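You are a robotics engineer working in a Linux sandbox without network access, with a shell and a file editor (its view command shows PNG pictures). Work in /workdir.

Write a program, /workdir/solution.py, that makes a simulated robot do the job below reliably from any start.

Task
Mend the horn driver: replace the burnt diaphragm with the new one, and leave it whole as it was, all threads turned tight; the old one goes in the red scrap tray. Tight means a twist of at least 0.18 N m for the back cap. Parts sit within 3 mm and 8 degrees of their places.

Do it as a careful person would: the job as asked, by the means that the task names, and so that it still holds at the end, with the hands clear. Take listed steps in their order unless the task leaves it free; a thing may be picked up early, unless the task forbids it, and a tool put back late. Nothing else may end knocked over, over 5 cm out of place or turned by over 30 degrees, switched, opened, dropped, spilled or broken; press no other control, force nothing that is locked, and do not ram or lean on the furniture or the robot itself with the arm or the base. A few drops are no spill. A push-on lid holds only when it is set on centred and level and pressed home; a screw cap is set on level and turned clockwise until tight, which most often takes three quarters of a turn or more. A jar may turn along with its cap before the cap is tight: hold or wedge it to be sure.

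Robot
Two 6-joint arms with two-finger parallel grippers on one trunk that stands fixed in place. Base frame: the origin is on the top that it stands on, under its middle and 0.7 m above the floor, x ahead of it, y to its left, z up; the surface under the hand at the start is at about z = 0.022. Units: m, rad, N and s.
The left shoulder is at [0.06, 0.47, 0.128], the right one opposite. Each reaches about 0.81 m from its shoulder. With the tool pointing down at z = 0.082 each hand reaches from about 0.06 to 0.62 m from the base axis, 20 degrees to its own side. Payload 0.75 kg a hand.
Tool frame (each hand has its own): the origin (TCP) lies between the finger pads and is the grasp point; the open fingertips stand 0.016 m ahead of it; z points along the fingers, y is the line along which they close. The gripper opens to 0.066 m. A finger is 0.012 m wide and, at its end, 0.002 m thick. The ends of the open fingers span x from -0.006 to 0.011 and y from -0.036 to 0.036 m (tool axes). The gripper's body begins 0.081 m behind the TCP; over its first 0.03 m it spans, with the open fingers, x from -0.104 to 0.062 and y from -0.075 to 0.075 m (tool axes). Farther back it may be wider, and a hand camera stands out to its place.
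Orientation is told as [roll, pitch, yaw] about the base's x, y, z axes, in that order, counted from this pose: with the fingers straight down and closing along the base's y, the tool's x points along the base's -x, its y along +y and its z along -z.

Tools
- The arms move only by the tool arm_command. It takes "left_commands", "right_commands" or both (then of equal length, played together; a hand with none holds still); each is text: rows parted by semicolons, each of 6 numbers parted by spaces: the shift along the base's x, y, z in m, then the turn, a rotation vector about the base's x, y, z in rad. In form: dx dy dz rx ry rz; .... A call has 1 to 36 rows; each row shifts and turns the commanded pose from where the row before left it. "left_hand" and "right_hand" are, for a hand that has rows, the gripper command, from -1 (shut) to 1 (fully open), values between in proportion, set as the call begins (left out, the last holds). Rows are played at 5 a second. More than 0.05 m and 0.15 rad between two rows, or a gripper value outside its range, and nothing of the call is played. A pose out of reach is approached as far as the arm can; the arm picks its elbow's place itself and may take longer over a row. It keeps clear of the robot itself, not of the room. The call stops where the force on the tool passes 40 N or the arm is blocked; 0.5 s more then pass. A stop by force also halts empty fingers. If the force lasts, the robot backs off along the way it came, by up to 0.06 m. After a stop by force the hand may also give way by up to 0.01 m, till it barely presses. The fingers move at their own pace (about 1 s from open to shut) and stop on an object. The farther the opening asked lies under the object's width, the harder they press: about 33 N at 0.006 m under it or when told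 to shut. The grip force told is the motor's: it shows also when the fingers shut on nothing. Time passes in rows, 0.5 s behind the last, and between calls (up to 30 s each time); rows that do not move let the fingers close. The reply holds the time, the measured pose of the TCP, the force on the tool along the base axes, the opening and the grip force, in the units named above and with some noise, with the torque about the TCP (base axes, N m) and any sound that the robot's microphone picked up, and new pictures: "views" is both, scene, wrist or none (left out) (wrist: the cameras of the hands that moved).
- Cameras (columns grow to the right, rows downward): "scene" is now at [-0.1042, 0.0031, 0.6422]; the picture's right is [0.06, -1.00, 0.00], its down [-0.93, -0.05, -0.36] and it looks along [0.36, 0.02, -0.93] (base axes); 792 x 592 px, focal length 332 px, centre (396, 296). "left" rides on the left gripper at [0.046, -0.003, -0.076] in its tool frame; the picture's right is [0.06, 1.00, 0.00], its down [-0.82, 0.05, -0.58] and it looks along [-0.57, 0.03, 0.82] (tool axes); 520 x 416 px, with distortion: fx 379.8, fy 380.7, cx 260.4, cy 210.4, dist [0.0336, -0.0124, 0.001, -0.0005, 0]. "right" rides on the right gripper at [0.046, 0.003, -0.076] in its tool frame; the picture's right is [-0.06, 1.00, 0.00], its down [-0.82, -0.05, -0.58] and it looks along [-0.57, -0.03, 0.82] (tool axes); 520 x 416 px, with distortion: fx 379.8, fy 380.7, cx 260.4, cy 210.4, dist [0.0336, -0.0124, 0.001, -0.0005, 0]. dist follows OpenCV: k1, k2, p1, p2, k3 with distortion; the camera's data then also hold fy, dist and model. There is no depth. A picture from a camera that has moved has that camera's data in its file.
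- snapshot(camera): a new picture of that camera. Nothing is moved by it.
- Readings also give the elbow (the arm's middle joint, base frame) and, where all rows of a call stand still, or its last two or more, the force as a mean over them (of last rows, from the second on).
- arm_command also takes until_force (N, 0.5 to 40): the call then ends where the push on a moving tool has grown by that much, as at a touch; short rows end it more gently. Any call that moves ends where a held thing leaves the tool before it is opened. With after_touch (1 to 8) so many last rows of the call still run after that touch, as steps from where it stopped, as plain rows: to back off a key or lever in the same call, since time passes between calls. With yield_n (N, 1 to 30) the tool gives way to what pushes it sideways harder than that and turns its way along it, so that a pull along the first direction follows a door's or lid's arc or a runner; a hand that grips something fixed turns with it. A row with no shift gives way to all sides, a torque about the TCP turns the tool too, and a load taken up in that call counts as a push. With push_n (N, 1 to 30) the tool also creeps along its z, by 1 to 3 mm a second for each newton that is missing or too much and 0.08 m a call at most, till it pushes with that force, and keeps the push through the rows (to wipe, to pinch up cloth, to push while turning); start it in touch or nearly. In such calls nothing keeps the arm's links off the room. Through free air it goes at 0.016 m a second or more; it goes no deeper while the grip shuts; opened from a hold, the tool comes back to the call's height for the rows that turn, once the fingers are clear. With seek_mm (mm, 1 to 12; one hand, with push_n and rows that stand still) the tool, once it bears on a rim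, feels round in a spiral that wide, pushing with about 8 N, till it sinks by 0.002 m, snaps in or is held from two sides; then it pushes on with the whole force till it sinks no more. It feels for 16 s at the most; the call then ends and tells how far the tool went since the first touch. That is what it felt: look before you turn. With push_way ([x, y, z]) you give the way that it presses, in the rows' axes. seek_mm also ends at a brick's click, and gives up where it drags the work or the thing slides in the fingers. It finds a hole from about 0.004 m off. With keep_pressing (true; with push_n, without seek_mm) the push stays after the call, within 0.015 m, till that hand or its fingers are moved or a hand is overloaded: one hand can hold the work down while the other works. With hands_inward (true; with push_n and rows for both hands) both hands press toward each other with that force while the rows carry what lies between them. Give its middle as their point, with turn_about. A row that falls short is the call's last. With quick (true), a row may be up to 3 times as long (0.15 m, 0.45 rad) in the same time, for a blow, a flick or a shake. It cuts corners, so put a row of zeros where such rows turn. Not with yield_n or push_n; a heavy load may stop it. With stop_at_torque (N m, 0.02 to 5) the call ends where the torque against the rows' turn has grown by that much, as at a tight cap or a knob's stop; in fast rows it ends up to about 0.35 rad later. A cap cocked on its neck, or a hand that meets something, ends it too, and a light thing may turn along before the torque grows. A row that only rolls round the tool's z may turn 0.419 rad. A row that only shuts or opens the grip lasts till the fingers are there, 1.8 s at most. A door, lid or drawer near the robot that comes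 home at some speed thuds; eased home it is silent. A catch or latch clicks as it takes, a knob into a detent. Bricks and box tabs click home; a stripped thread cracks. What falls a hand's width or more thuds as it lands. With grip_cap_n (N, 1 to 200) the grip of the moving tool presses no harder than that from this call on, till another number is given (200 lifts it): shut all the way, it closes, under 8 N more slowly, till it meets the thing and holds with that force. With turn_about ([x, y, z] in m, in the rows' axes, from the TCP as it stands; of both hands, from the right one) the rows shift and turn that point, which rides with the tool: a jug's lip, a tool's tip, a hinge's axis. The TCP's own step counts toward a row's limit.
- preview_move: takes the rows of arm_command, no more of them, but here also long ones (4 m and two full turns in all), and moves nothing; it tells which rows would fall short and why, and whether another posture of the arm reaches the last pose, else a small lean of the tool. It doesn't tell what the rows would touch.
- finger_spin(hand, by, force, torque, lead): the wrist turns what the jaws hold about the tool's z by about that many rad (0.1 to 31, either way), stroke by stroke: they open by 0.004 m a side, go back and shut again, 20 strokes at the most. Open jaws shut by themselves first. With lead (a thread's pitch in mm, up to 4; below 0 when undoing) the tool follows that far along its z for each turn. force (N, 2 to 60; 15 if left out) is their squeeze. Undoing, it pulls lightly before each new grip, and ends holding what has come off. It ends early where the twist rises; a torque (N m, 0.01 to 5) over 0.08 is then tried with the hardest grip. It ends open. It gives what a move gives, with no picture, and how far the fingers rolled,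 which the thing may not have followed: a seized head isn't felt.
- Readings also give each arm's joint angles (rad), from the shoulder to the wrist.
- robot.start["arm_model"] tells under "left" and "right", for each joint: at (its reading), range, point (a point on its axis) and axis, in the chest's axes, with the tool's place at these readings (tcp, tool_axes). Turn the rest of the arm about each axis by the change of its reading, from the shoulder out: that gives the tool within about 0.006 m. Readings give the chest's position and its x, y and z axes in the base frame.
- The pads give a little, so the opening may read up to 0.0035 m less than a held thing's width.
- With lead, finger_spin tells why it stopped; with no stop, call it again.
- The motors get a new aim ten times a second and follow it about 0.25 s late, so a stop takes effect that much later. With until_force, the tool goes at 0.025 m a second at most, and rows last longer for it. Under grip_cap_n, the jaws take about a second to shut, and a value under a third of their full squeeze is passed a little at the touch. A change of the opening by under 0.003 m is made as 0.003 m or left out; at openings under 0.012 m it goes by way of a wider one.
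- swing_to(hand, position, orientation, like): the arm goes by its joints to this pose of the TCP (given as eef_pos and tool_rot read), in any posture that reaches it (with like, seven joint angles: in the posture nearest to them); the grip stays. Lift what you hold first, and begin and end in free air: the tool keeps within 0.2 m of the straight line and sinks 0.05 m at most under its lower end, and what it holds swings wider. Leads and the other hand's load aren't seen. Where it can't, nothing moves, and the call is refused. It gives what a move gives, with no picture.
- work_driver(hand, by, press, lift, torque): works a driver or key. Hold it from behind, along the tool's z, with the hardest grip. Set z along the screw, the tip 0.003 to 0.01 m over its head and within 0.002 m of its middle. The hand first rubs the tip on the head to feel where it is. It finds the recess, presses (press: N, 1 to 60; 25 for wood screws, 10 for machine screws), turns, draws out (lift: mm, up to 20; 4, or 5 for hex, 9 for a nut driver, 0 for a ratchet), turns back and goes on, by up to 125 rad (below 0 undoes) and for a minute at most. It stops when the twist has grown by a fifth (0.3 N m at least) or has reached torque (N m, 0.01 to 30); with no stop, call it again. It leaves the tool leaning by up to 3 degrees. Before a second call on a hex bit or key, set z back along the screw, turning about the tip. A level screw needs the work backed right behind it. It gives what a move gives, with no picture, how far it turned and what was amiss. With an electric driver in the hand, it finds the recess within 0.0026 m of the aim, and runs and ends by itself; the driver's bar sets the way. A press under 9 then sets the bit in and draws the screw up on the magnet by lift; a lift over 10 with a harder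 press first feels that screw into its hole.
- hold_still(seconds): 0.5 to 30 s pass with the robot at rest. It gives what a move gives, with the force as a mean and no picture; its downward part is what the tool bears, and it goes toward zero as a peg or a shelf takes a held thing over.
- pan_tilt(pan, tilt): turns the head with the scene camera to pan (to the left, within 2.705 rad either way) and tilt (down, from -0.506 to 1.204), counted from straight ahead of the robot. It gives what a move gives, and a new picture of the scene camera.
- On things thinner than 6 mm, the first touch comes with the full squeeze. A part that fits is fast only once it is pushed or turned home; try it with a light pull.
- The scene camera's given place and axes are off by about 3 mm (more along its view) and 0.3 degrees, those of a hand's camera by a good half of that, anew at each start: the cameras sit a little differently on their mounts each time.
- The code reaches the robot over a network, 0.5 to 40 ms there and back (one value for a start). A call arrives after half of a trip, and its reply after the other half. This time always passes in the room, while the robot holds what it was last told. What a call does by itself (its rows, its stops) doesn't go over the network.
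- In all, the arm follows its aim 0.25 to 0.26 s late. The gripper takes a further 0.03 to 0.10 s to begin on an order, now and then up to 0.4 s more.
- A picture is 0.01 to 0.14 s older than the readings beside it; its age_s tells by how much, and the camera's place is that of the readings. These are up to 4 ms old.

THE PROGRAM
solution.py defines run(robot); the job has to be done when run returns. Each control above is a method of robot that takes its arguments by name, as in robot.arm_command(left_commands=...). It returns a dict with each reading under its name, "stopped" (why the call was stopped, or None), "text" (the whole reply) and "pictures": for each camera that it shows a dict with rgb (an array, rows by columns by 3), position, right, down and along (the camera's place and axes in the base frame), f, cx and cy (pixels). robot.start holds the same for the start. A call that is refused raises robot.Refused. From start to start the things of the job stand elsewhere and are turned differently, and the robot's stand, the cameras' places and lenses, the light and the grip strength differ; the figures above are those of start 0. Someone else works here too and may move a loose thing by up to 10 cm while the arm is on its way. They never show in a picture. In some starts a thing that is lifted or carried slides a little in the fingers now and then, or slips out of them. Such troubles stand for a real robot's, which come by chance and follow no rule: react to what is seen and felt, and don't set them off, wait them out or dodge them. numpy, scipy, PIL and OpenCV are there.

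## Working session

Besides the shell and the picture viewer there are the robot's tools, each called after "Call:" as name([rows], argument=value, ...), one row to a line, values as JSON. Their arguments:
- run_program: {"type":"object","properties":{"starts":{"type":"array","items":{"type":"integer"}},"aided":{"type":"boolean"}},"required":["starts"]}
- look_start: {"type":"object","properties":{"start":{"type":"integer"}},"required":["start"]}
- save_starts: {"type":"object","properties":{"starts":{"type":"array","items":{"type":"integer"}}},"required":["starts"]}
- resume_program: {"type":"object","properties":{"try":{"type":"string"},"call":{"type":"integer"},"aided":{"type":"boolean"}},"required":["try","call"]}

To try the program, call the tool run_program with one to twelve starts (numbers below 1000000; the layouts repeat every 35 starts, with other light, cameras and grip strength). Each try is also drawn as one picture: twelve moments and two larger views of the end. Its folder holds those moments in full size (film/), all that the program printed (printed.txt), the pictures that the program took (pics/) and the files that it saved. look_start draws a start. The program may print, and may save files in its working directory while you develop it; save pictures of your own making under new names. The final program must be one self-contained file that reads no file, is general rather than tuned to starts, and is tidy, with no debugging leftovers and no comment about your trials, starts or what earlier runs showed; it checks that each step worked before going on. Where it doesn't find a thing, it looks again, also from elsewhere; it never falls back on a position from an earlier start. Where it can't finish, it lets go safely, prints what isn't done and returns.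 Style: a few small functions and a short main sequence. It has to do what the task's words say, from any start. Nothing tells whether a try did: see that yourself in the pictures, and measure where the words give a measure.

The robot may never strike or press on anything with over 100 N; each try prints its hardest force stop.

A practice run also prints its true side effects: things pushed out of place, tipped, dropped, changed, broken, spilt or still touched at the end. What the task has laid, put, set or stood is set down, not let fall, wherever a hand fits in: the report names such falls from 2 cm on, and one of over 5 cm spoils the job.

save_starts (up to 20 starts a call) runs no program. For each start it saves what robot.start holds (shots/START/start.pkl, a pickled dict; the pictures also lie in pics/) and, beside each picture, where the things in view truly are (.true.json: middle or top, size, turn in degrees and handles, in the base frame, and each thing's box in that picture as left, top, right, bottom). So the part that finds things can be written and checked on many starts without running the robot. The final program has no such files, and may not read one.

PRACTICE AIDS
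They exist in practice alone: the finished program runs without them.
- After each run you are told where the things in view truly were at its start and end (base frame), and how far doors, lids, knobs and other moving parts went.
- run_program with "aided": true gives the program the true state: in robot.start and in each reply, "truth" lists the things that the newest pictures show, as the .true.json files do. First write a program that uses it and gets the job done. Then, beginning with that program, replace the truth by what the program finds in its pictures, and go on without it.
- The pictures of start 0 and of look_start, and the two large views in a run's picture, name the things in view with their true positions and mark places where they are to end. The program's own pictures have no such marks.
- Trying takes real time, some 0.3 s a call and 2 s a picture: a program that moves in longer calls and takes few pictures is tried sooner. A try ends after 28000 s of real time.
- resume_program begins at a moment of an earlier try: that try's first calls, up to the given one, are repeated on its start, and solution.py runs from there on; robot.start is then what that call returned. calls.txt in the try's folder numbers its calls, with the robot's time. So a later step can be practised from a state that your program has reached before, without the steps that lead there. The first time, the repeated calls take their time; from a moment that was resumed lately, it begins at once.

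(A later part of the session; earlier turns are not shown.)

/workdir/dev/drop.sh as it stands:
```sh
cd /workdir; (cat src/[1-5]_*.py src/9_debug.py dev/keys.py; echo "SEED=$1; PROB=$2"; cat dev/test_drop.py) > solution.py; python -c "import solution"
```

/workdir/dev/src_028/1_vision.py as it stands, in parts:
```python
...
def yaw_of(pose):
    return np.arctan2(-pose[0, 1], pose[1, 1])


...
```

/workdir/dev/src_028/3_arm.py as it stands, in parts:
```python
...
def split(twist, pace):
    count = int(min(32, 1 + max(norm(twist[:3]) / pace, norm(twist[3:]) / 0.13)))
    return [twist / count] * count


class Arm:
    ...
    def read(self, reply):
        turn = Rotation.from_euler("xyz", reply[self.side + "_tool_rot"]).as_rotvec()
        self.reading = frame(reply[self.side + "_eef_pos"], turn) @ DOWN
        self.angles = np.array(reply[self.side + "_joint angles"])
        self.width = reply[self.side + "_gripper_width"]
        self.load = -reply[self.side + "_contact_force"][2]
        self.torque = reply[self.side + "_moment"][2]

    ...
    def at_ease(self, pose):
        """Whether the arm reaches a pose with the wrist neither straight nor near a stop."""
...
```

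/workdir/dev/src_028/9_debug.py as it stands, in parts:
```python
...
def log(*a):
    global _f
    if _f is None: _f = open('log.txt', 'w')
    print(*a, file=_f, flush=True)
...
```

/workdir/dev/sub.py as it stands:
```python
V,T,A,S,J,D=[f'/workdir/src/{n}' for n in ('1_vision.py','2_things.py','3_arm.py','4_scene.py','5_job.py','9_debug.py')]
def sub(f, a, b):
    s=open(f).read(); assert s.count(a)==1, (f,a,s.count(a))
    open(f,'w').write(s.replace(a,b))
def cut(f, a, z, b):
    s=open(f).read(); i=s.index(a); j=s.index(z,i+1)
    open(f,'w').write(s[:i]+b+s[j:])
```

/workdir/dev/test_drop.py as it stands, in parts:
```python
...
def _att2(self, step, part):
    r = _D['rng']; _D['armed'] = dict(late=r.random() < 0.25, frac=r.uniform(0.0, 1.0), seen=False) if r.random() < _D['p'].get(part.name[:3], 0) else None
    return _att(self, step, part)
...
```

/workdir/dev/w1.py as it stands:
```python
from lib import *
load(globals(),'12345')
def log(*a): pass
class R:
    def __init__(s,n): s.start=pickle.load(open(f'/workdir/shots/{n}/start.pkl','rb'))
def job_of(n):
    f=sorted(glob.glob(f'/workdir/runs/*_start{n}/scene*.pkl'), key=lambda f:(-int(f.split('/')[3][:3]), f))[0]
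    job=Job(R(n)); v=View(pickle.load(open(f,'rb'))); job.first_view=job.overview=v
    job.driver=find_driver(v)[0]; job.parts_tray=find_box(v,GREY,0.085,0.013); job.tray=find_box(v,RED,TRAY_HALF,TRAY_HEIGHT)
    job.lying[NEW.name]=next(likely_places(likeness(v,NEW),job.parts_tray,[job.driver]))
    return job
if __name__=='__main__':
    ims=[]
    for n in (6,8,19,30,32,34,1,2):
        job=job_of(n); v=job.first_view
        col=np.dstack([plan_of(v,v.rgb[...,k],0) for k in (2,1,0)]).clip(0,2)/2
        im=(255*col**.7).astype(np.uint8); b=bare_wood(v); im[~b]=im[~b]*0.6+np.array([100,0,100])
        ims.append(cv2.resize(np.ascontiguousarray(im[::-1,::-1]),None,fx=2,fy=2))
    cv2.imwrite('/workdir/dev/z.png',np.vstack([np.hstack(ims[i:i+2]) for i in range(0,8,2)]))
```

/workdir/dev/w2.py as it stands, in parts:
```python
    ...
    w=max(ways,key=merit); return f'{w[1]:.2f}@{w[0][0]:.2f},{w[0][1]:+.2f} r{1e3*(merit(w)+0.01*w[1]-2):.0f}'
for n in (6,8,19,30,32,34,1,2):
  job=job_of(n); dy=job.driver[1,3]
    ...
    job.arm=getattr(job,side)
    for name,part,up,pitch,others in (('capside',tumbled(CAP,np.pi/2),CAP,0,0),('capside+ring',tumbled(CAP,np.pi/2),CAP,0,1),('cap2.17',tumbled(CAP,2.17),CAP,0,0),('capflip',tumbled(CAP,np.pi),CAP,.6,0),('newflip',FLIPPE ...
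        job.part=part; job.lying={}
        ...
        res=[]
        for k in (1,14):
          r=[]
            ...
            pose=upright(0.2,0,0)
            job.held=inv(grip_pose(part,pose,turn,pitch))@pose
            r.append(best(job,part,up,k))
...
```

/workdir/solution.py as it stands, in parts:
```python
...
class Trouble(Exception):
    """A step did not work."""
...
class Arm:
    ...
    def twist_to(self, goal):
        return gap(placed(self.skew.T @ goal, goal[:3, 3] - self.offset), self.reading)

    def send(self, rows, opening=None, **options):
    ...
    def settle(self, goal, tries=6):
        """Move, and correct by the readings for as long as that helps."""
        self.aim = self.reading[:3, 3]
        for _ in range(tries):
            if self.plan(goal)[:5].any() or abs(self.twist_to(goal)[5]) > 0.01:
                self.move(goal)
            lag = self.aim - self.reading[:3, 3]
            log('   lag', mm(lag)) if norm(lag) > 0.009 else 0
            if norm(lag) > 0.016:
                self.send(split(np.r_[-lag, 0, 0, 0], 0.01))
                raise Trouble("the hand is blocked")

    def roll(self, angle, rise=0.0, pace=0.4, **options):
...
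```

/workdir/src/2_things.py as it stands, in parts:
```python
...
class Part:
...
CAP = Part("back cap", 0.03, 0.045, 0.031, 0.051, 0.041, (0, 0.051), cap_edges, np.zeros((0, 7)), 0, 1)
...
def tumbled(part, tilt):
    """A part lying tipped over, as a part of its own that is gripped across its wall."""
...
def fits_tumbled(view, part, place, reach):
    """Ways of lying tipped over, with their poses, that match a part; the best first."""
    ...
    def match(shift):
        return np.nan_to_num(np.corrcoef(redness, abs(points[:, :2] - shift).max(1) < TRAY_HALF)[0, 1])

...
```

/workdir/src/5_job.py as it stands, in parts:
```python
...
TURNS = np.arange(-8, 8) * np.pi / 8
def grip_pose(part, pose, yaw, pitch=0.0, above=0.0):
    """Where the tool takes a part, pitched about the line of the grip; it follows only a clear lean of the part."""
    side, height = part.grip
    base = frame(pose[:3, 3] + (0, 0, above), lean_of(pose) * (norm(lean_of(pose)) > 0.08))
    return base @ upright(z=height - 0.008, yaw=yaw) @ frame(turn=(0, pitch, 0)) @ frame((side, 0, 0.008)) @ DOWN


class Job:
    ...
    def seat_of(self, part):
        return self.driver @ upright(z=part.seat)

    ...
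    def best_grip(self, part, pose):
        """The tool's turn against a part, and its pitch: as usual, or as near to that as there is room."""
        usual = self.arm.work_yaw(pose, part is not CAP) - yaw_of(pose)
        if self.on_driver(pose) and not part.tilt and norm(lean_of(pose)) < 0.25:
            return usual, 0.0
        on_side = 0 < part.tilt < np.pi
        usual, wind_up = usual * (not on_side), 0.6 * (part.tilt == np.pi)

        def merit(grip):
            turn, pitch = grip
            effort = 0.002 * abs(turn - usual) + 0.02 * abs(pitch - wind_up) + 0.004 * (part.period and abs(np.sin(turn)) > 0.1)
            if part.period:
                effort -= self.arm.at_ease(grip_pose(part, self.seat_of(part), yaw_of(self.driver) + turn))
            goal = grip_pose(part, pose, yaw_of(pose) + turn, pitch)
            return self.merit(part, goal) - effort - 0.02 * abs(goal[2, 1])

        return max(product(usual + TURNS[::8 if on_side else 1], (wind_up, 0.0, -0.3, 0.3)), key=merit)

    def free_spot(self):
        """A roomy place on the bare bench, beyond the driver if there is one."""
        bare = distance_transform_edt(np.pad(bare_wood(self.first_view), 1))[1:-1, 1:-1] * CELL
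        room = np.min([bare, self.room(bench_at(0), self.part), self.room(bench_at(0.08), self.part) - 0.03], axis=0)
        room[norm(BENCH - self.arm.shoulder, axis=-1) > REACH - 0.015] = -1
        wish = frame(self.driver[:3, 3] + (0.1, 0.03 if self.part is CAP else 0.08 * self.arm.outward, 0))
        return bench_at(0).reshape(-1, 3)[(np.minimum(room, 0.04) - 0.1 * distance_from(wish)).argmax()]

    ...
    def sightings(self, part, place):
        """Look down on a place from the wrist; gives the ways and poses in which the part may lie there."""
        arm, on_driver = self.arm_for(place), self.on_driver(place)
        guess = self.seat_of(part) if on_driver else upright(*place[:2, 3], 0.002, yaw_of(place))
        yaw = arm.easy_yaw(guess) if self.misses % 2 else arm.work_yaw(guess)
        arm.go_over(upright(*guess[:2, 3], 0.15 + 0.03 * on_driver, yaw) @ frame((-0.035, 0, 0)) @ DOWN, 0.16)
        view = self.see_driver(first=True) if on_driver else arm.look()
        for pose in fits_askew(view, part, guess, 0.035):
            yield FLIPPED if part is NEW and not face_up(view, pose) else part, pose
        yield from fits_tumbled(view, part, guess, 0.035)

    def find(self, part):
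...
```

View /workdir/dev/z.png

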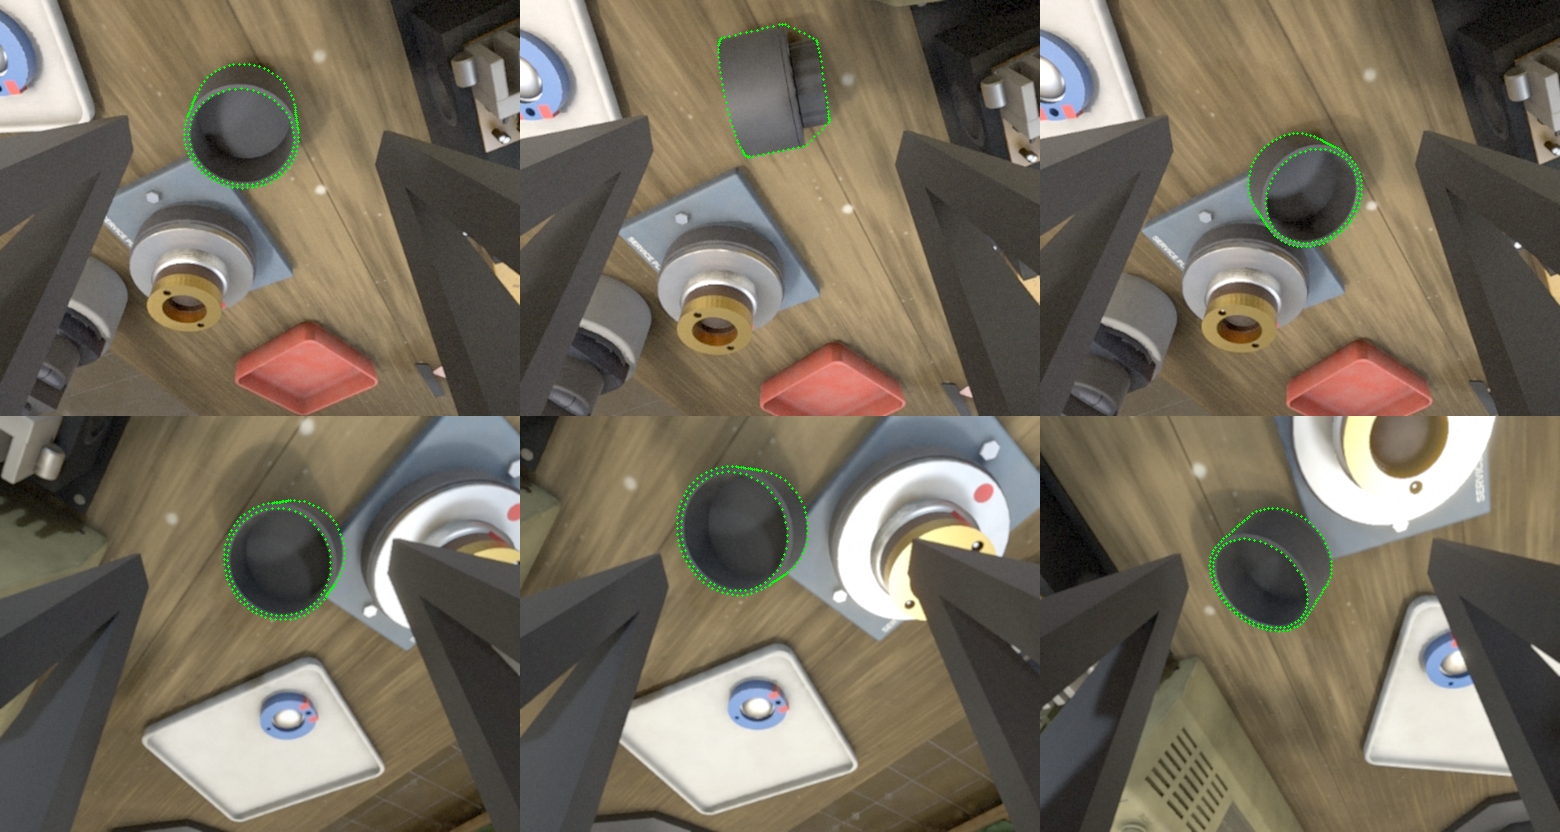

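```bash
cd /workdir/dev; cat > e7.py <<'E'
from sub import *
cut(J,"        on_side = 0 < part.tilt < np.pi\n","    def free_spot",'''        on_side = 0 < part.tilt < np.pi
        turns = (0, np.pi) if on_side else usual + TURNS

        def merit(grip):
            turn, pitch = grip
            wind_up = 0.6 * (np.cos(turn) if on_side else part.tilt > 0)
            effort = 0.002 * abs(turn - usual * (not on_side)) + 0.02 * abs(pitch - wind_up)
            if part.period:
                at_seat = grip_pose(part, self.seat_of(part), yaw_of(self.driver) + turn)
                effort += 0.004 * (abs(np.sin(turn)) > 0.1) - self.arm.at_ease(at_seat)
            goal = grip_pose(part, pose, yaw_of(pose) + turn, pitch)
            return self.merit(part, goal) - effort - 0.02 * abs(goal[2, 1])

        return max(product(turns, (0, -0.3, 0.3, -0.6, 0.6)[:5 if part.tilt else 3]), key=merit)

''')
sub(J,"        yield from fits_tumbled(view, part, guess, 0.035)\n","        if not on_driver:\n            yield from fits_tumbled(view, part, guess, 0.035)\n")
E
python e7.py
python - <<'E'
s=open('/workdir/dev/w2.py').read()
s=s.replace("for k in (1,14):","for k in (1,):").replace("turn,pitch))@pose","turn,0.6*np.cos(turn)))@pose").replace("(6,8,19,30,32,34,1,2)","(6,8,30,2)")
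s=s.replace("('capflip',","('cap2.7',tumbled(CAP,2.7),CAP,0,0),('capflip',")
open('/workdir/dev/w2.py','w').write(s)
E
python w2.py
```

```text
6 right capside 0.30@0.23,-0.14 r8 0.55@0.23,-0.14 r8
6 right capside+ring 0.30@0.23,+0.04 r8 0.55@0.23,+0.04 r8
6 right cap2.17 0.55@0.23,-0.14 r6 1.57@0.23,-0.14 r8
6 right cap2.7 1.57@0.23,-0.14 r8 1.57@0.23,-0.14 r8
6 right capflip 1.57@0.23,-0.14 r-0
6 right newflip 1.57@0.03,-0.13 r8
6 right newside 0.55@0.03,-0.13 r8 0.55@0.03,-0.13 r8
6 left capside 0.30@0.23,+0.04 r8 0.30@0.23,+0.04 r6
6 left capside+ring 0.30@0.23,+0.04 r8 0.30@0.23,+0.04 r6
6 left cap2.17 0.55@0.23,+0.04 r1 1.57@0.23,+0.04 r8
6 left cap2.7 1.57@0.23,+0.04 r8 1.57@0.23,+0.04 r8
6 left capflip 1.57@0.23,+0.04 r6
6 left newflip 1.57@0.16,+0.05 r2
6 left newside 0.55@0.16,+0.05 r2 0.55@0.16,+0.05 r-1
8 right capside 0.30@0.23,-0.09 r8 0.30@0.23,-0.09 r7
8 right capside+ring 0.55@0.24,+0.04 r8 0.55@0.24,+0.04 r6
8 right cap2.17 0.55@0.23,-0.09 r2 1.57@0.23,-0.09 r8
8 right cap2.7 1.57@0.23,-0.09 r8 1.57@0.23,-0.09 r8
8 right capflip 1.57@0.23,-0.09 r3
8 right newflip 1.57@0.07,-0.09 r6
8 right newside 0.90@0.07,-0.09 r8 0.55@0.07,-0.09 r8
8 left capside 0.30@0.23,+0.09 r8 0.30@0.23,+0.09 r7
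8 left capside+ring 0.30@0.23,+0.09 r8 0.30@0.23,+0.09 r7
8 left cap2.17 0.55@0.23,+0.09 r5 1.57@0.23,+0.09 r8
8 left cap2.7 1.57@0.23,+0.09 r8 1.57@0.23,+0.09 r8
8 left capflip 1.57@0.23,+0.09 r5
8 left newflip 1.57@0.23,+0.16 r8
8 left newside 0.55@0.23,+0.16 r8 0.55@0.23,+0.16 r8
30 right capside 0.30@0.23,-0.13 r7 0.55@0.23,-0.13 r8
30 right capside+ring 0.55@0.24,+0.00 r8 0.55@0.24,+0.00 r8
30 right cap2.17 0.55@0.23,-0.13 r2 1.57@0.23,-0.13 r8
30 right cap2.7 1.57@0.23,-0.13 r8 1.57@0.23,-0.13 r6
30 right capflip 1.57@0.23,-0.13 r2
30 right newflip 1.57@0.24,-0.22 r6
30 right newside 0.55@0.24,-0.22 r8 0.55@0.24,-0.22 r8
30 left capside 0.30@0.23,+0.04 r8 0.55@0.23,+0.04 r8
30 left capside+ring 0.30@0.23,+0.04 r8 0.55@0.23,+0.04 r8
30 left cap2.17 0.55@0.23,+0.04 r1 1.57@0.23,+0.04 r8
30 left cap2.7 1.57@0.23,+0.04 r8 1.57@0.23,+0.04 r8
30 left capflip 1.57@0.23,+0.04 r5
30 left newflip 1.57@0.16,+0.05 r2
30 left newside 0.55@0.16,+0.05 r2 0.55@0.16,+0.05 r-1
2 right capside 0.30@0.23,-0.13 r7 0.55@0.23,-0.13 r8
2 right capside+ring 0.55@0.23,+0.00 r8 0.55@0.23,+0.00 r8
2 right cap2.17 0.55@0.23,-0.13 r7 1.57@0.23,-0.13 r8
2 right cap2.7 1.57@0.23,-0.13 r8 1.57@0.23,-0.13 r8
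2 right capflip 1.57@0.23,-0.13 r5
2 right newflip 1.57@0.04,-0.16 r8
2 right newside 0.55@0.04,-0.16 r8 0.55@0.04,-0.16 r8
2 left capside 0.30@0.23,+0.03 r8 0.55@0.23,+0.03 r8
2 left capside+ring 0.30@0.23,+0.03 r8 0.55@0.23,+0.03 r8
2 left cap2.17 0.55@0.23,+0.03 r7 1.57@0.23,+0.03 r8
2 left cap2.7 1.57@0.23,+0.03 r8 1.57@0.23,+0.03 r8
2 left capflip 1.57@0.23,+0.03 r5
2 left newflip 1.57@0.11,+0.05 r5
2 left newside 1.57@0.11,+0.05 r8 0.55@0.11,+0.05 r-1
```

```bash
cd /workdir; python - <<'E'
import glob,re,numpy as np
v=[]
for f in glob.glob('runs/02[2-8]_*/log.txt'):
    L=[l for l in open(f) if re.match(r'\d+ \d+s [lr] d',l)]
    for a,b in zip(L,L[1:]):
        if 'hand=-0.09' in b and 'w 0.06' in a:
            F=list(map(float,a.split(' F ')[1].split()[:3])); v.append((F[2],f[5:17],a.split()[0]))
v.sort(); print(len(v)); print(v[:3]); print(v[-25:])
E
```

```text
476
[(-2.8, '028_start34/', '294'), (-2.5, '026_start33/', '884'), (-2.3, '028_start34/', '389')]
[(1.5, '028_start30/', '223'), (1.5, '028_start6/l', '1184'), (1.7, '028_start6/l', '373'), (1.8, '028_start30/', '652'), (2.0, '028_start34/', '46'), (2.0, '028_start6/l', '66'), (2.1, '022_start31/', '22'), (2.1, '028_start30/', '71'), (2.2, '028_start19/', '204'), (2.6, '024_start30/', '80'), (3.0, '027_start33/', '200'), (3.1, '028_start6/l', '1322'), (3.6, '027_start29/', '177'), (3.6, '028_start6/l', '817'), (3.7, '028_start6/l', '456'), (4.4, '028_start6/l', '1277'), (5.0, '026_start33/', '190'), (5.4, '023_start30/', '36'), (7.5, '026_start29/', '299'), (8.6, '026_start33/', '297'), (10.8, '027_start29/', '285'), (14.7, '022_start33/', '177'), (19.1, '027_start33/', '304'), (21.9, '028_start19/', '371'), (27.1, '028_start19/', '325')]
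```

```bash
cd /workdir; grep -B16 -A6 '^177 ' runs/022_start33/log.txt | cut -c1-200; echo; grep -B14 -A4 '^371 ' runs/028_start19/log.txt | cut -c1-200
```

```text
165 253s l d[-0.3 -2.8 -21.2 20.9 6.6 -3.0] -> [166.3 129.7 22.9] [9.6 -7.6] 3.082 F -0.4 0.8 4.2 Mz 0.01 w 0.0659 0.1 
166 254s l d[0.1 -0.3 -1.3 -6.5 -2.1 -7.3] -> [166.3 129.6 23.0] [8.0 -0.5] 3.082 F -1.3 3.3 4.3 Mz 0.08 w 0.0659 0.0 
167 255s l d[0.1 -0.1 -1.3 -5.3 -1.8 -7.4] -> [166.3 129.5 23.1] [9.2 2.5] 3.082 F -1.7 3.2 8.2 Mz 0.16 w 0.0659 0.0 
168 257s l d[0.3 0.1 -1.3 -4.9 -1.6 -7.4] -> [166.2 129.5 23.2] [5.7 10.7] 3.077 F -2.5 5.6 10.2 Mz 0.19 w 0.0659 0.2 
169 258s l d[0.4 0.1 0.0 0.0 0.0 1.2] -> [166.0 129.3 23.3] [5.8 11.6] 3.07 F -3.8 4.7 6.0 Mz 0.11 w 0.0659 0.1 
170 259s l d[0.6 0.5 -1.2 -3.5 -1.2 2.0] -> [165.8 129.3 23.0] [4.2 16.7] 3.068 F -2.8 4.6 15.4 Mz 0.17 w 0.0659 0.3 
      T new diaphragm [0.162, 0.119, 0.01] -92.0 0
   miss [0.8 0.2 -1.3 16.7 -4.2 6.5] at [165.8 129.3 23.0]
   171 see new diaphragm q 0.87 [168.8 127.2 4.1] tilt[-6.1 -53.2] yaw -0.071 moved [-0.3 -2.1 0.4]
172 261s l d[0.6 -1.9 -0.9 13.9 4.5 -0.2] -> [166.1 128.8 22.7] [7.1 0.5] 3.069 F -3.4 6.3 17.1 Mz 0.2 w 0.0659 0.5 
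173 262s l d[0.4 -1.2 0.0 -6.2 -2.0 0.1] -> [166.0 128.5 22.7] [7.1 0.5] 3.069 F -3.5 7.5 17.0 Mz 0.2 w 0.0659 0.3 
174 264s l d[0.3 -1.0 0.0 -5.0 -1.6 0.0] -> [167.1 126.5 23.1] [4.0 13.7] 3.07 F -2.7 7.1 18.9 Mz 0.16 w 0.0659 0.3 
      T new diaphragm [0.163, 0.117, 0.01] -92.0 0
175 265s l d[-0.8 1.1 -0.8 3.1 1.0 -1.3] -> [167.2 126.3 23.1] [3.1 15.8] 3.07 F -2.0 3.8 16.0 Mz 0.17 w 0.0659 0.1 
      T new diaphragm [0.163, 0.116, 0.01] -92.0 0
176 266s l d[-0.9 1.2 -0.9 3.6 1.1 -1.4] -> [167.2 126.3 23.2] [3.2 16.8] 3.068 F -2.1 3.3 13.8 Mz 0.06 w 0.0659 0.1 
177 268s l d[-0.9 1.3 -0.9 3.7 1.2 -1.4] -> [167.3 126.2 23.2] [2.4 18.9] 3.068 F -1.8 4.9 14.7 Mz 0.14 w 0.0659 0.0 
   miss [-1.0 1.2 -1.1 18.9 -2.4 3.0] at [167.3 126.2 23.2]
178 269s l d[0.0 0.0 0.0 0.0 0.0 0.0] hand=-0.09 -> [168.7 128.8 22.3] [4.6 8.7] 3.072 F -1.0 5.0 13.8 Mz 0.09 w 0.0449 33.1 
      T new diaphragm [0.164, 0.121, 0.01] -91.0 0
179 272s l d[-0.1 0.0 30.0 -0.2 0.4 -0.5] -> [166.4 128.4 45.4] [1.6 6.9] 3.055 F -0.8 0.9 -0.5 Mz 0.05 w 0.0448 33.2 
      T new diaphragm [0.161, 0.12, 0.033] -92.0 0
   180 see new diaphragm q 0.92 [169.0 127.8 27.6] tilt[-21.0 -50.4] yaw -0.074 moved [2.4 1.0 0.4]

      T new diaphragm [0.101, 0.095, 0.014] -95.0 11
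362 534s l d[-0.1 0.3 -1.6 -6.2 -0.7 -0.1] -> [105.1 98.1 26.6] [-28.5 197.3] -0.182 F -0.2 4.6 14.4 Mz -0.02 w 0.066 0.8  stops so far: 1, the hardest at 49 N
363 536s l d[-0.1 0.6 -2.1 5.6 0.7 0.0] -> [105.1 97.9 26.7] [-28.2 199.2] -0.182 F -1.7 5.2 18.9 Mz -0.03 w 0.066 0.5  stops so far: 1, the hardest at 49 N
   lag [-0.2 0.9 -9.9]
364 537s l d[-0.1 0.6 -2.3 6.1 0.7 0.0] -> [105.2 97.6 26.5] [-29.5 199.3] -0.18 F -0.5 8.2 21.4 Mz -0.05 w 0.066 0.8  stops so far: 1, the hardest at 49 N
   lag [-0.4 1.8 -12.0]
   miss [-0.2 0.6 -2.1 13.5 8.3 -6.6] at [101.3 101.2 28.9]
   365 see new diaphragm q 0.89 [97.3 97.6 9.7] tilt[31.7 199.7] yaw -0.124 moved [-0.9 -0.9 0.5]
366 539s l d[-1.0 -0.3 -1.6 17.3 13.2 -10.4] -> [105.5 97.2 26.1] [-15.0 186.7] -0.18 F 1.0 8.0 24.4 Mz 0.05 w 0.066 1.2  stops so far: 1, the hardest at 49 N
      T new diaphragm [0.101, 0.094, 0.014] -95.0 11
367 540s l d[-1.3 -0.1 0.0 0.1 -1.5 -11.3] -> [105.1 96.9 26.2] [-14.7 189.1] -0.19 F 0.3 6.7 22.6 Mz 0.06 w 0.066 0.3  stops so far: 1, the hardest at 49 N
368 541s l d[-0.9 0.7 -0.5 2.0 0.2 -2.2] -> [105.0 96.7 26.2] [-16.4 188.6] -0.192 F 0.1 6.9 21.8 Mz 0.05 w 0.066 1.1  stops so far: 1, the hardest at 49 N
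369 543s l d[-0.8 0.8 -0.6 2.4 0.3 -1.9] -> [104.8 96.6 26.2] [-18.5 191.1] -0.194 F 1.6 4.8 23.5 Mz 0.0 w 0.066 0.5  stops so far: 1, the hardest at 49 N
370 544s l d[-0.6 0.9 -0.7 2.4 1.6 5.1] -> [104.7 96.5 26.2] [-16.2 191.7] -0.195 F 1.6 5.7 20.6 Mz -0.04 w 0.0658 0.1  stops so far: 1, the hardest at 49 N
371 545s l d[-0.5 1.0 -0.7 2.7 1.4 4.5] -> [104.7 96.5 26.2] [-16.2 191.7] -0.195 F 1.6 4.4 21.9 Mz -0.09 w 0.0655 0.0  stops so far: 1, the hardest at 49 N
   miss [-0.5 0.8 -1.3 9.3 3.1 3.6] at [100.8 100.1 28.6]
372 547s l d[0.0 0.0 0.0 0.0 0.0 0.0] hand=-0.09 -> [105.7 101.0 23.9] [-16.0 174.3] -0.188 F 1.5 10.3 24.7 Mz -0.02 w 0.0451 32.5  stops so far: 1, the hardest at 49 N
      T new diaphragm [0.102, 0.099, 0.01] -95.0 0
373 549s l d[-0.2 0.0 30.0 -0.2 0.6 -0.8] -> [99.8 103.7 42.1] [-11.2 154.7] -0.199 F -0.5 1.8 -1.3 Mz -0.02 w 0.0451 33.3  stops so far: 1, the hardest at 49 N
```

```bash
cd /workdir; python - <<'E'
import glob,re,numpy as np
v=[]
for f in glob.glob('runs/01[6-8]_*/log.txt')+glob.glob('runs/02[1-5]_*/log.txt'):
    st=''
    L=open(f).read().split('\n')
    for i,l in enumerate(L):
        if l.startswith('## '): st=l[3:25]
        if re.match(r'\d+ \d+s [lr] d',l) and 'tighten' not in st:
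            F=list(map(float,l.split(' F ')[1].split()[:3])); z=float(l.split('-> [')[1].split(']')[0].split()[2])
            if F[2]>7: v.append((F[2],z,f[5:16],l.split()[0],st))
print(len(v)); 
for x in sorted(v,key=lambda x:-x[1])[:40]: print(x)
E
```

```text
54
(8.0, 102.4, '022_start54', '303', 'pick back cap')
(7.5, 98.8, '017_start19', '42', 'unscrew')
(7.4, 97.6, '017_start17', '509', 'unscrew')
(8.2, 97.4, '017_start16', '1054', 'unscrew')
(7.9, 96.1, '017_start17', '1538', 'pick back cap')
(7.7, 95.7, '017_start17', '814', 'unscrew')
(15.4, 89.0, '022_start43', '214', 'pick new diaphragm')
(7.2, 88.9, '022_start54', '250', 'pick clamp ring')
(8.4, 86.0, '016_start0/', '240', 'seat right clamp ring')
(7.3, 47.8, '024_start30', '33', 'pick new diaphragm')
(23.2, 41.2, '024_start30', '32', 'pick new diaphragm')
(14.2, 40.6, '024_start30', '31', 'pick new diaphragm')
(9.4, 39.8, '024_start30', '30', 'pick new diaphragm')
(13.6, 29.1, '021_start25', '538', 'pick new diaphragm')
(13.8, 29.1, '021_start25', '541', 'pick new diaphragm')
(14.3, 29.1, '021_start25', '542', 'pick new diaphragm')
(15.2, 29.1, '021_start25', '544', 'pick new diaphragm')
(9.6, 29.0, '021_start25', '536', 'pick new diaphragm')
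(13.0, 29.0, '021_start25', '537', 'pick new diaphragm')
(14.4, 29.0, '021_start25', '539', 'pick new diaphragm')
(16.4, 29.0, '021_start25', '543', 'pick new diaphragm')
(13.6, 28.9, '018_start6/', '225', 'pick clamp ring')
(14.8, 28.9, '021_start25', '545', 'pick new diaphragm')
(13.1, 28.9, '021_start25', '546', 'pick new diaphragm')
(7.9, 28.8, '018_start6/', '325', 'pick clamp ring')
(8.5, 28.7, '018_start6/', '291', 'pick clamp ring')
(19.9, 28.6, '018_start6/', '226', 'pick clamp ring')
(15.4, 28.6, '018_start6/', '292', 'pick clamp ring')
(26.2, 28.4, '018_start6/', '293', 'pick clamp ring')
(29.3, 28.3, '018_start6/', '294', 'pick clamp ring')
(17.5, 28.3, '018_start6/', '326', 'pick clamp ring')
(21.5, 28.2, '018_start6/', '327', 'pick clamp ring')
(33.8, 28.1, '018_start6/', '328', 'pick clamp ring')
(16.8, 27.9, '018_start6/', '258', 'pick clamp ring')
(32.3, 27.9, '018_start6/', '260', 'pick clamp ring')
(24.0, 27.6, '018_start6/', '259', 'pick clamp ring')
(9.9, 27.1, '021_start25', '547', 'pick new diaphragm')
(10.2, 23.2, '022_start33', '168', 'pick new diaphragm')
(13.8, 23.2, '022_start33', '176', 'pick new diaphragm')
(14.7, 23.2, '022_start33', '177', 'pick new diaphragm')
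```

```bash
cd /workdir/dev; cat > e8.py <<'E'
from sub import *
sub(A,'''            if norm(lag) > 0.016:
                self.send(split(np.r_[-lag, 0, 0, 0], 0.01))
                raise Trouble("the hand is blocked")
''','''            if norm(lag) > 0.016 or self.load < -12:
                self.send(split(np.r_[-lag, 0, 0, 0], 0.01))
                if norm(self.twist_to(goal)[:3]) > 0.0035:
                    raise Trouble("the hand is blocked")
                return
''')
sub(A,'"""Move, and correct by the readings for as long as that helps."""','"""Move, and correct by the readings for as long as that helps; ease off where the hand meets something."""')
E
python e8.py; cd ..; sed -i 's/a\[.frac.\] \*\* 1.5/a["frac"] ** 1.5/' dev/test_drop.py; sed -i "s/late=r.random() < 0.25, frac=r.uniform(0.0, 1.0)/late=r.random() < LATE, frac=r.uniform(*FRAC)/" dev/test_drop.py; sed -i 's/echo "SEED=$1; PROB=$2"/echo "SEED=$1; PROB=$2; LATE=${3:-0.25}; FRAC=${4:-(0,1)}"/' dev/drop.sh; sh dev/drop.sh 5 "dict(bac=1)" 0 "(0.3,0.75)"; tail -35 solution.py | head -8
```

```text
def run(robot):
    try: _run(_Robot(robot))
    finally: _pk.dump((robot.start['arm_model'], _S['rec']), open('rec.pkl', 'wb'))
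_KEYS={0: [0.349, 0.045, 0.225, 0.322, -0.319, 0.266], 1: [0.287, 0.034, 0.264, 0.29, -0.302, 0.339], 2: [0.396, 0.47, 0.204, 0.315, -0.275, 0.338], 3: [0.288, 0.015, 0.225, 0.291, -0.301, 0.315], 4: [0.288, 0.023, 0.259, 0.312, -0.341, 0.253], 5: [0.395, 0.47, 0.204, 0.289, -0.302, 0.315], 6: [0.285, 0.046, 0.259, 0.403, -0.363, 0.262], 7: [0.286, 0.037, 0.271, 0.294, -0.298, 0.333], 8: [0.322, 0.144, 0.226, 0.304, -0.18, 0.291], 9: [0.288, 0.004, 0.224, 0.33, -0.373, 0.254], 10: [0.334, 0.111, 0.248, 0.327, -0.132, 0.257], 11: [0.287, 0.022, 0.225, 0.391, -0.423, 0.263], 12: [0.287, 0.022, 0.224, 0.31, -0.281, 0.335], 13: [0.396, 0.47, 0.25, 0.37, -0.299, 0.256], 14: [0.328, 0.129, 0.266, 0.336, -0.108, 0.225], 15: [0.351, 0.033, 0.225, 0.343, -0.302, 0.29], 16: [0.288, 0.001, 0.224, 0.319, -0.359, 0.261], 17: [0.363, 0.205, 0.226, 0.337, -0.105, 0.226], 18: [0.351, 0.034, 0.225, 0.274, -0.224, 0.33], 19: [0.395, 0.47, 0.203, 0.288, -0.304, 0.35], 20: [0.283, 0.056, 0.273, 0.353, -0.302, 0.227], 21: [0.288, -0.004, 0.222, 0.407, -0.38, 0.257], 22: [0.288, 0.017, 0.225, 0.283, -0.308, 0.308], 23: [0.352, 0.033, 0.227, 0.308, -0.283, 0.292], 24: [0.347, 0.06, 0.225, 0.291, -0.2, 0.304], 25: [0.349, 0.046, 0.225, 0.335, -0.362, 0.309], 26: [0.288, 0.018, 0.225, 0.329, -0.351, 0.26], 27: [0.287, 0.031, 0.257, 0.336, -0.369, 0.257], 28: [0.288, 0.014, 0.225, 0.388, -0.285, 0.227], 29: [0.322, 0.146, 0.266, 0.317, -0.154, 0.226], 30: [0.289, 0.003, 0.225, 0.351, -0.286, 0.227], 31: [0.396, 0.47, 0.262, 0.337, -0.377, 0.266], 32: [0.287, 0.02, 0.225, 0.302, -0.289, 0.285], 33: [0.396, 0.47, 0.274, 0.387, -0.365, 0.28], 34: [0.396, 0.471, 0.221, 0.419, -0.413, 0.227]}
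SEED=5; PROB=dict(bac=1); LATE=0; FRAC=(0.3,0.75)

# ================================================================ practice only: stage drops to exercise the recovery
def _which(robot):
```

Call:
run_program(starts=[0,2,3,5,8,9,10,14,17,20,26,29], aided=true)

```text
start 0: the program ran to its end; ended at 1778 s after 1125 calls; force stops 0; side effects: none; picture: runs/029_start0/film.png
truly, at the start (base frame, m): new diaphragm middle [0.179, 0.133, 0.01], turned -109.0 degrees; back cap middle [0.14, -0.05, 0.067], turned -90.0 degrees; scrap top [0.091, -0.221, 0.004], turned -114.0 degrees; radio volume knob middle [0.341, 0.11, 0.106], turned to 0.0 degrees (shut 0.0, open 270.0); radio tuning knob middle [0.341, 0.133, 0.106], turned to 0.0 degrees (shut 0.0, open 270.0); radio tone knob middle [0.341, 0.156, 0.106], turned to 0.0 degrees (shut 0.0, open 270.0); amplifier board middle [0.356, -0.003, 0.066], turned -90.0 degrees; blue amplifier lead middle [0.401, 0.009, 0.054]; three-inch woofer middle [0.399, -0.056, 0.067], turned -78.0 degrees; subwoofer cabinet middle [0.407, -0.373, 0.109], turned -54.0 degrees; small transformer middle [0.468, -0.007, 0.063], turned -132.0 degrees; terminal tag middle [0.364, -0.082, 0.051], turned -40.0 degrees; square speaker box middle [0.405, -0.047, 0.026], turned -90.0 degrees; short cream wire middle [0.409, -0.099, 0.051], turned -90.0 degrees; red crocodile clip middle [0.482, -0.046, 0.053], turned 118.0 degrees; portable radio middle [0.365, 0.196, 0.057], turned -90.0 degrees
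truly, at the end (base frame, m): new diaphragm middle [0.141, -0.051, 0.059], turned -90.0 degrees; back cap middle [0.14, -0.051, 0.067], turned -126.0 degrees; burnt diaphragm middle [0.089, -0.219, 0.009], turned -131.0 degrees; scrap top [0.091, -0.221, 0.004], turned -114.0 degrees; radio tone knob middle [0.341, 0.156, 0.106], turned to 0.0 degrees (shut 0.0, open 270.0); radio tuning knob middle [0.341, 0.133, 0.106], turned to 0.0 degrees (shut 0.0, open 270.0); white parts tray middle [0.158, 0.181, 0.007], turned -109.0 degrees; red scrap tray middle [0.091, -0.221, 0.013], turned -114.0 degrees; radio volume knob middle [0.341, 0.11, 0.106], turned to 0.0 degrees (shut 0.0, open 270.0); black rubber strip middle [0.248, -0.349, 0.002], turned -89.0 degrees; portable radio middle [0.365, 0.196, 0.057], turned -90.0 degrees; pink repair ticket middle [0.29, -0.338, 0.001], its own corners [[0.301, -0.302, 0.0], [0.252, -0.337, 0.0], [0.279, -0.374, 0.0], [0.327, -0.339, 0.0]], 100% lying open; subwoofer cabinet middle [0.407, -0.373, 0.109], turned -54.0 degrees; blue cable hank middle [0.433, 0.256, 0.062], turned -90.0 degrees; horn driver magnet middle [0.14, -0.051, 0.036], turned -91.0 degrees; new four-inch woofer middle [0.31, 0.45, 0.024], turned -90.0 degrees
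truly, parts that move: radio volume knob turns from 0 (shut) to 270 (open) degrees: 0 at the start, 0 to 0 on the way, 0 at the end; radio tuning knob turns from 0 (shut) to 270 (open) degrees: 0 at the start, 0 to 0 on the way, 0 at the end; radio tone knob turns from 0 (shut) to 270 (open) degrees: 0 at the start, 0 to 0 on the way, 0 at the end; right bench drawer slides from 0 (shut) to 280 (open) mm: 0 at the start, 0 to 0 on the way, 0 at the end; left bench drawer slides from 0 (shut) to 280 (open) mm: 0 at the start, 0 to 0 on the way, 0 at the end
back cap: staged: the held thing left the tool
back cap: stopped in row 11 (right hand): the held thing left the tool; the commanded pose is now the measured one
back cap: the back cap is not where it should be
back cap: stopped in row 8 (right hand): the held thing left the tool; the commanded pose is now the measured one
back cap: the hand is blocked
Done: take the back cap off
Done: take the clamp ring off
Done: put the burnt diaphragm in the scrap tray
Done: fit the new diaphragm
Done: put the clamp ring back
back cap: staged: the held thing left the tool
back cap: the driver is not where it was
Done: screw the back cap on tight

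start 2: the program ran to its end; ended at 1894 s after 1234 calls; force stops 0; side effects: none; picture: runs/029_start2/film.png
truly, at the start (base frame, m): new diaphragm middle [0.175, 0.116, 0.01], turned -104.0 degrees; back cap middle [0.14, -0.05, 0.067], turned -90.0 degrees; scrap top [0.157, -0.252, 0.004], turned -98.0 degrees; new four-inch woofer middle [0.31, 0.45, 0.024], turned -90.0 degrees; insulating tape middle [0.43, 0.52, 0.01], turned -90.0 degrees; sanding block middle [0.45, 0.605, 0.015], turned 0.0 degrees; screw dish middle [0.29, 0.585, 0.01], turned -90.0 degrees; blue cable hank middle [0.433, 0.256, 0.062], turned -90.0 degrees; hand brush middle [0.615, 0.522, 0.039], turned -90.0 degrees; subwoofer cabinet middle [0.407, -0.373, 0.109], turned -54.0 degrees; radio cord middle [0.585, 0.384, 0.013]; portable radio middle [0.365, 0.196, 0.057], turned -90.0 degrees; black speaker wire middle [0.409, -0.242, 0.024]; red speaker wire middle [0.409, -0.246, 0.024]; radio tone knob middle [0.341, 0.156, 0.106], turned to 0.0 degrees (shut 0.0, open 270.0); radio plug middle [0.726, 0.45, 0.12], turned -90.0 degrees
truly, at the end (base frame, m): new diaphragm middle [0.14, -0.05, 0.059], turned -90.0 degrees; back cap middle [0.14, -0.05, 0.067], turned -102.0 degrees; burnt diaphragm middle [0.157, -0.251, 0.009], turned -145.0 degrees; scrap top [0.157, -0.252, 0.004], turned -98.0 degrees; radio tone knob middle [0.341, 0.156, 0.106], turned to 0.0 degrees (shut 0.0, open 270.0); red scrap tray middle [0.157, -0.252, 0.013], turned -98.0 degrees; radio tuning knob middle [0.341, 0.133, 0.106], turned to 0.0 degrees (shut 0.0, open 270.0); radio volume knob middle [0.341, 0.11, 0.106], turned to 0.0 degrees (shut 0.0, open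 270.0); white parts tray middle [0.15, 0.161, 0.007], turned -104.0 degrees; black rubber strip middle [0.248, -0.349, 0.002], turned -89.0 degrees; portable radio middle [0.365, 0.196, 0.057], turned -90.0 degrees; pink repair ticket middle [0.29, -0.338, 0.001], its own corners [[0.301, -0.302, 0.0], [0.252, -0.337, 0.0], [0.279, -0.374, 0.0], [0.327, -0.339, 0.0]], 100% lying open; subwoofer cabinet middle [0.407, -0.373, 0.109], turned -54.0 degrees; blue cable hank middle [0.433, 0.256, 0.062], turned -90.0 degrees; horn driver magnet middle [0.14, -0.05, 0.036], turned -90.0 degrees; black speaker wire middle [0.409, -0.242, 0.024]
truly, parts that move: radio tone knob turns from 0 (shut) to 270 (open) degrees: 0 at the start, 0 to 0 on the way, 0 at the end; radio tuning knob turns from 0 (shut) to 270 (open) degrees: 0 at the start, 0 to 0 on the way, 0 at the end; radio volume knob turns from 0 (shut) to 270 (open) degrees: 0 at the start, 0 to 0 on the way, 0 at the end; right bench drawer slides from 0 (shut) to 280 (open) mm: 0 at the start, 0 to 0 on the way, 0 at the end; left bench drawer slides from 0 (shut) to 280 (open) mm: 0 at the start, 0 to 0 on the way, 0 at the end
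back cap: staged: the held thing left the tool
Done: take the back cap off
Done: take the clamp ring off
Done: put the burnt diaphragm in the scrap tray
Done: fit the new diaphragm
Done: put the clamp ring back
back cap: staged: the held thing left the tool
back cap: the back cap does not come upright
back cap: the back cap does not come upright
Done: screw the back cap on tight

start 3: the program ran to its end; ended at 1087 s after 716 calls; force stops 0; side effects: none; picture: runs/029_start3/film.png
truly, at the start (base frame, m): new diaphragm middle [0.123, 0.143, 0.01], turned -88.0 degrees; back cap middle [0.14, -0.05, 0.067], turned -90.0 degrees; scrap top [0.107, -0.221, 0.004], turned -121.0 degrees; radio volume knob middle [0.341, 0.11, 0.106], turned to 0.0 degrees (shut 0.0, open 270.0); amplifier board middle [0.356, -0.003, 0.066], turned -90.0 degrees; radio tuning knob middle [0.341, 0.133, 0.106], turned to 0.0 degrees (shut 0.0, open 270.0); radio tone knob middle [0.341, 0.156, 0.106], turned to 0.0 degrees (shut 0.0, open 270.0); three-inch woofer middle [0.399, -0.056, 0.067], turned -78.0 degrees; blue amplifier lead middle [0.401, 0.009, 0.054]; terminal tag middle [0.364, -0.082, 0.051], turned -40.0 degrees; square speaker box middle [0.405, -0.047, 0.026], turned -90.0 degrees; short cream wire middle [0.409, -0.099, 0.051], turned -90.0 degrees; small transformer middle [0.468, -0.007, 0.063], turned -132.0 degrees; subwoofer cabinet middle [0.407, -0.373, 0.109], turned -54.0 degrees; horn driver magnet middle [0.14, -0.05, 0.036], turned -90.0 degrees; red crocodile clip middle [0.482, -0.046, 0.053], turned 118.0 degrees
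truly, at the end (base frame, m): new diaphragm middle [0.14, -0.05, 0.059], turned -90.0 degrees; clamp ring middle [0.14, -0.05, 0.069], turned -90.0 degrees; back cap middle [0.293, -0.061, 0.03], turned -29.0 degrees; burnt diaphragm middle [0.11, -0.22, 0.009], turned -132.0 degrees; scrap top [0.107, -0.221, 0.004], turned -121.0 degrees; radio tone knob middle [0.341, 0.156, 0.106], turned to 0.0 degrees (shut 0.0, open 270.0); radio tuning knob middle [0.341, 0.133, 0.106], turned to 0.0 degrees (shut 0.0, open 270.0); red scrap tray middle [0.107, -0.221, 0.013], turned -121.0 degrees; radio volume knob middle [0.341, 0.11, 0.106], turned to 0.0 degrees (shut 0.0, open 270.0); white parts tray middle [0.087, 0.18, 0.007], turned -88.0 degrees; black rubber strip middle [0.248, -0.349, 0.002], turned -89.0 degrees; pink repair ticket middle [0.29, -0.338, 0.001], its own corners [[0.301, -0.302, 0.0], [0.253, -0.337, 0.0], [0.279, -0.374, 0.0], [0.327, -0.339, 0.0]], 100% lying open; portable radio middle [0.365, 0.196, 0.057], turned -90.0 degrees; subwoofer cabinet middle [0.407, -0.373, 0.109], turned -54.0 degrees; blue cable hank middle [0.433, 0.256, 0.062], turned -90.0 degrees; horn driver magnet middle [0.14, -0.05, 0.036], turned -90.0 degrees
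truly, parts that move: radio volume knob turns from 0 (shut) to 270 (open) degrees: 0 at the start, 0 to 0 on the way, 0 at the end; radio tuning knob turns from 0 (shut) to 270 (open) degrees: 0 at the start, 0 to 0 on the way, 0 at the end; radio tone knob turns from 0 (shut) to 270 (open) degrees: 0 at the start, 0 to 0 on the way, 0 at the end; right bench drawer slides from 0 (shut) to 280 (open) mm: 0 at the start, 0 to 0 on the way, 0 at the end; left bench drawer slides from 0 (shut) to 280 (open) mm: 0 at the start, 0 to 0 on the way, 0 at the end
back cap: staged: the held thing left the tool
back cap: the back cap is not where it should be
Done: take the back cap off
Done: take the clamp ring off
Done: put the burnt diaphragm in the scrap tray
Done: fit the new diaphragm
Done: put the clamp ring back
back cap: staged: the held thing left the tool
back cap: the hand is blocked
back cap: the hand is blocked
back cap: the hand is blocked
back cap: the hand is blocked
back cap: the hand is blocked
back cap: the hand is blocked
back cap: the hand is blocked
Not done: screw the back cap on tight

start 5: the program ran to its end; ended at 608 s after 362 calls; force stops 0; side effects: none; picture: runs/029_start5/film.png
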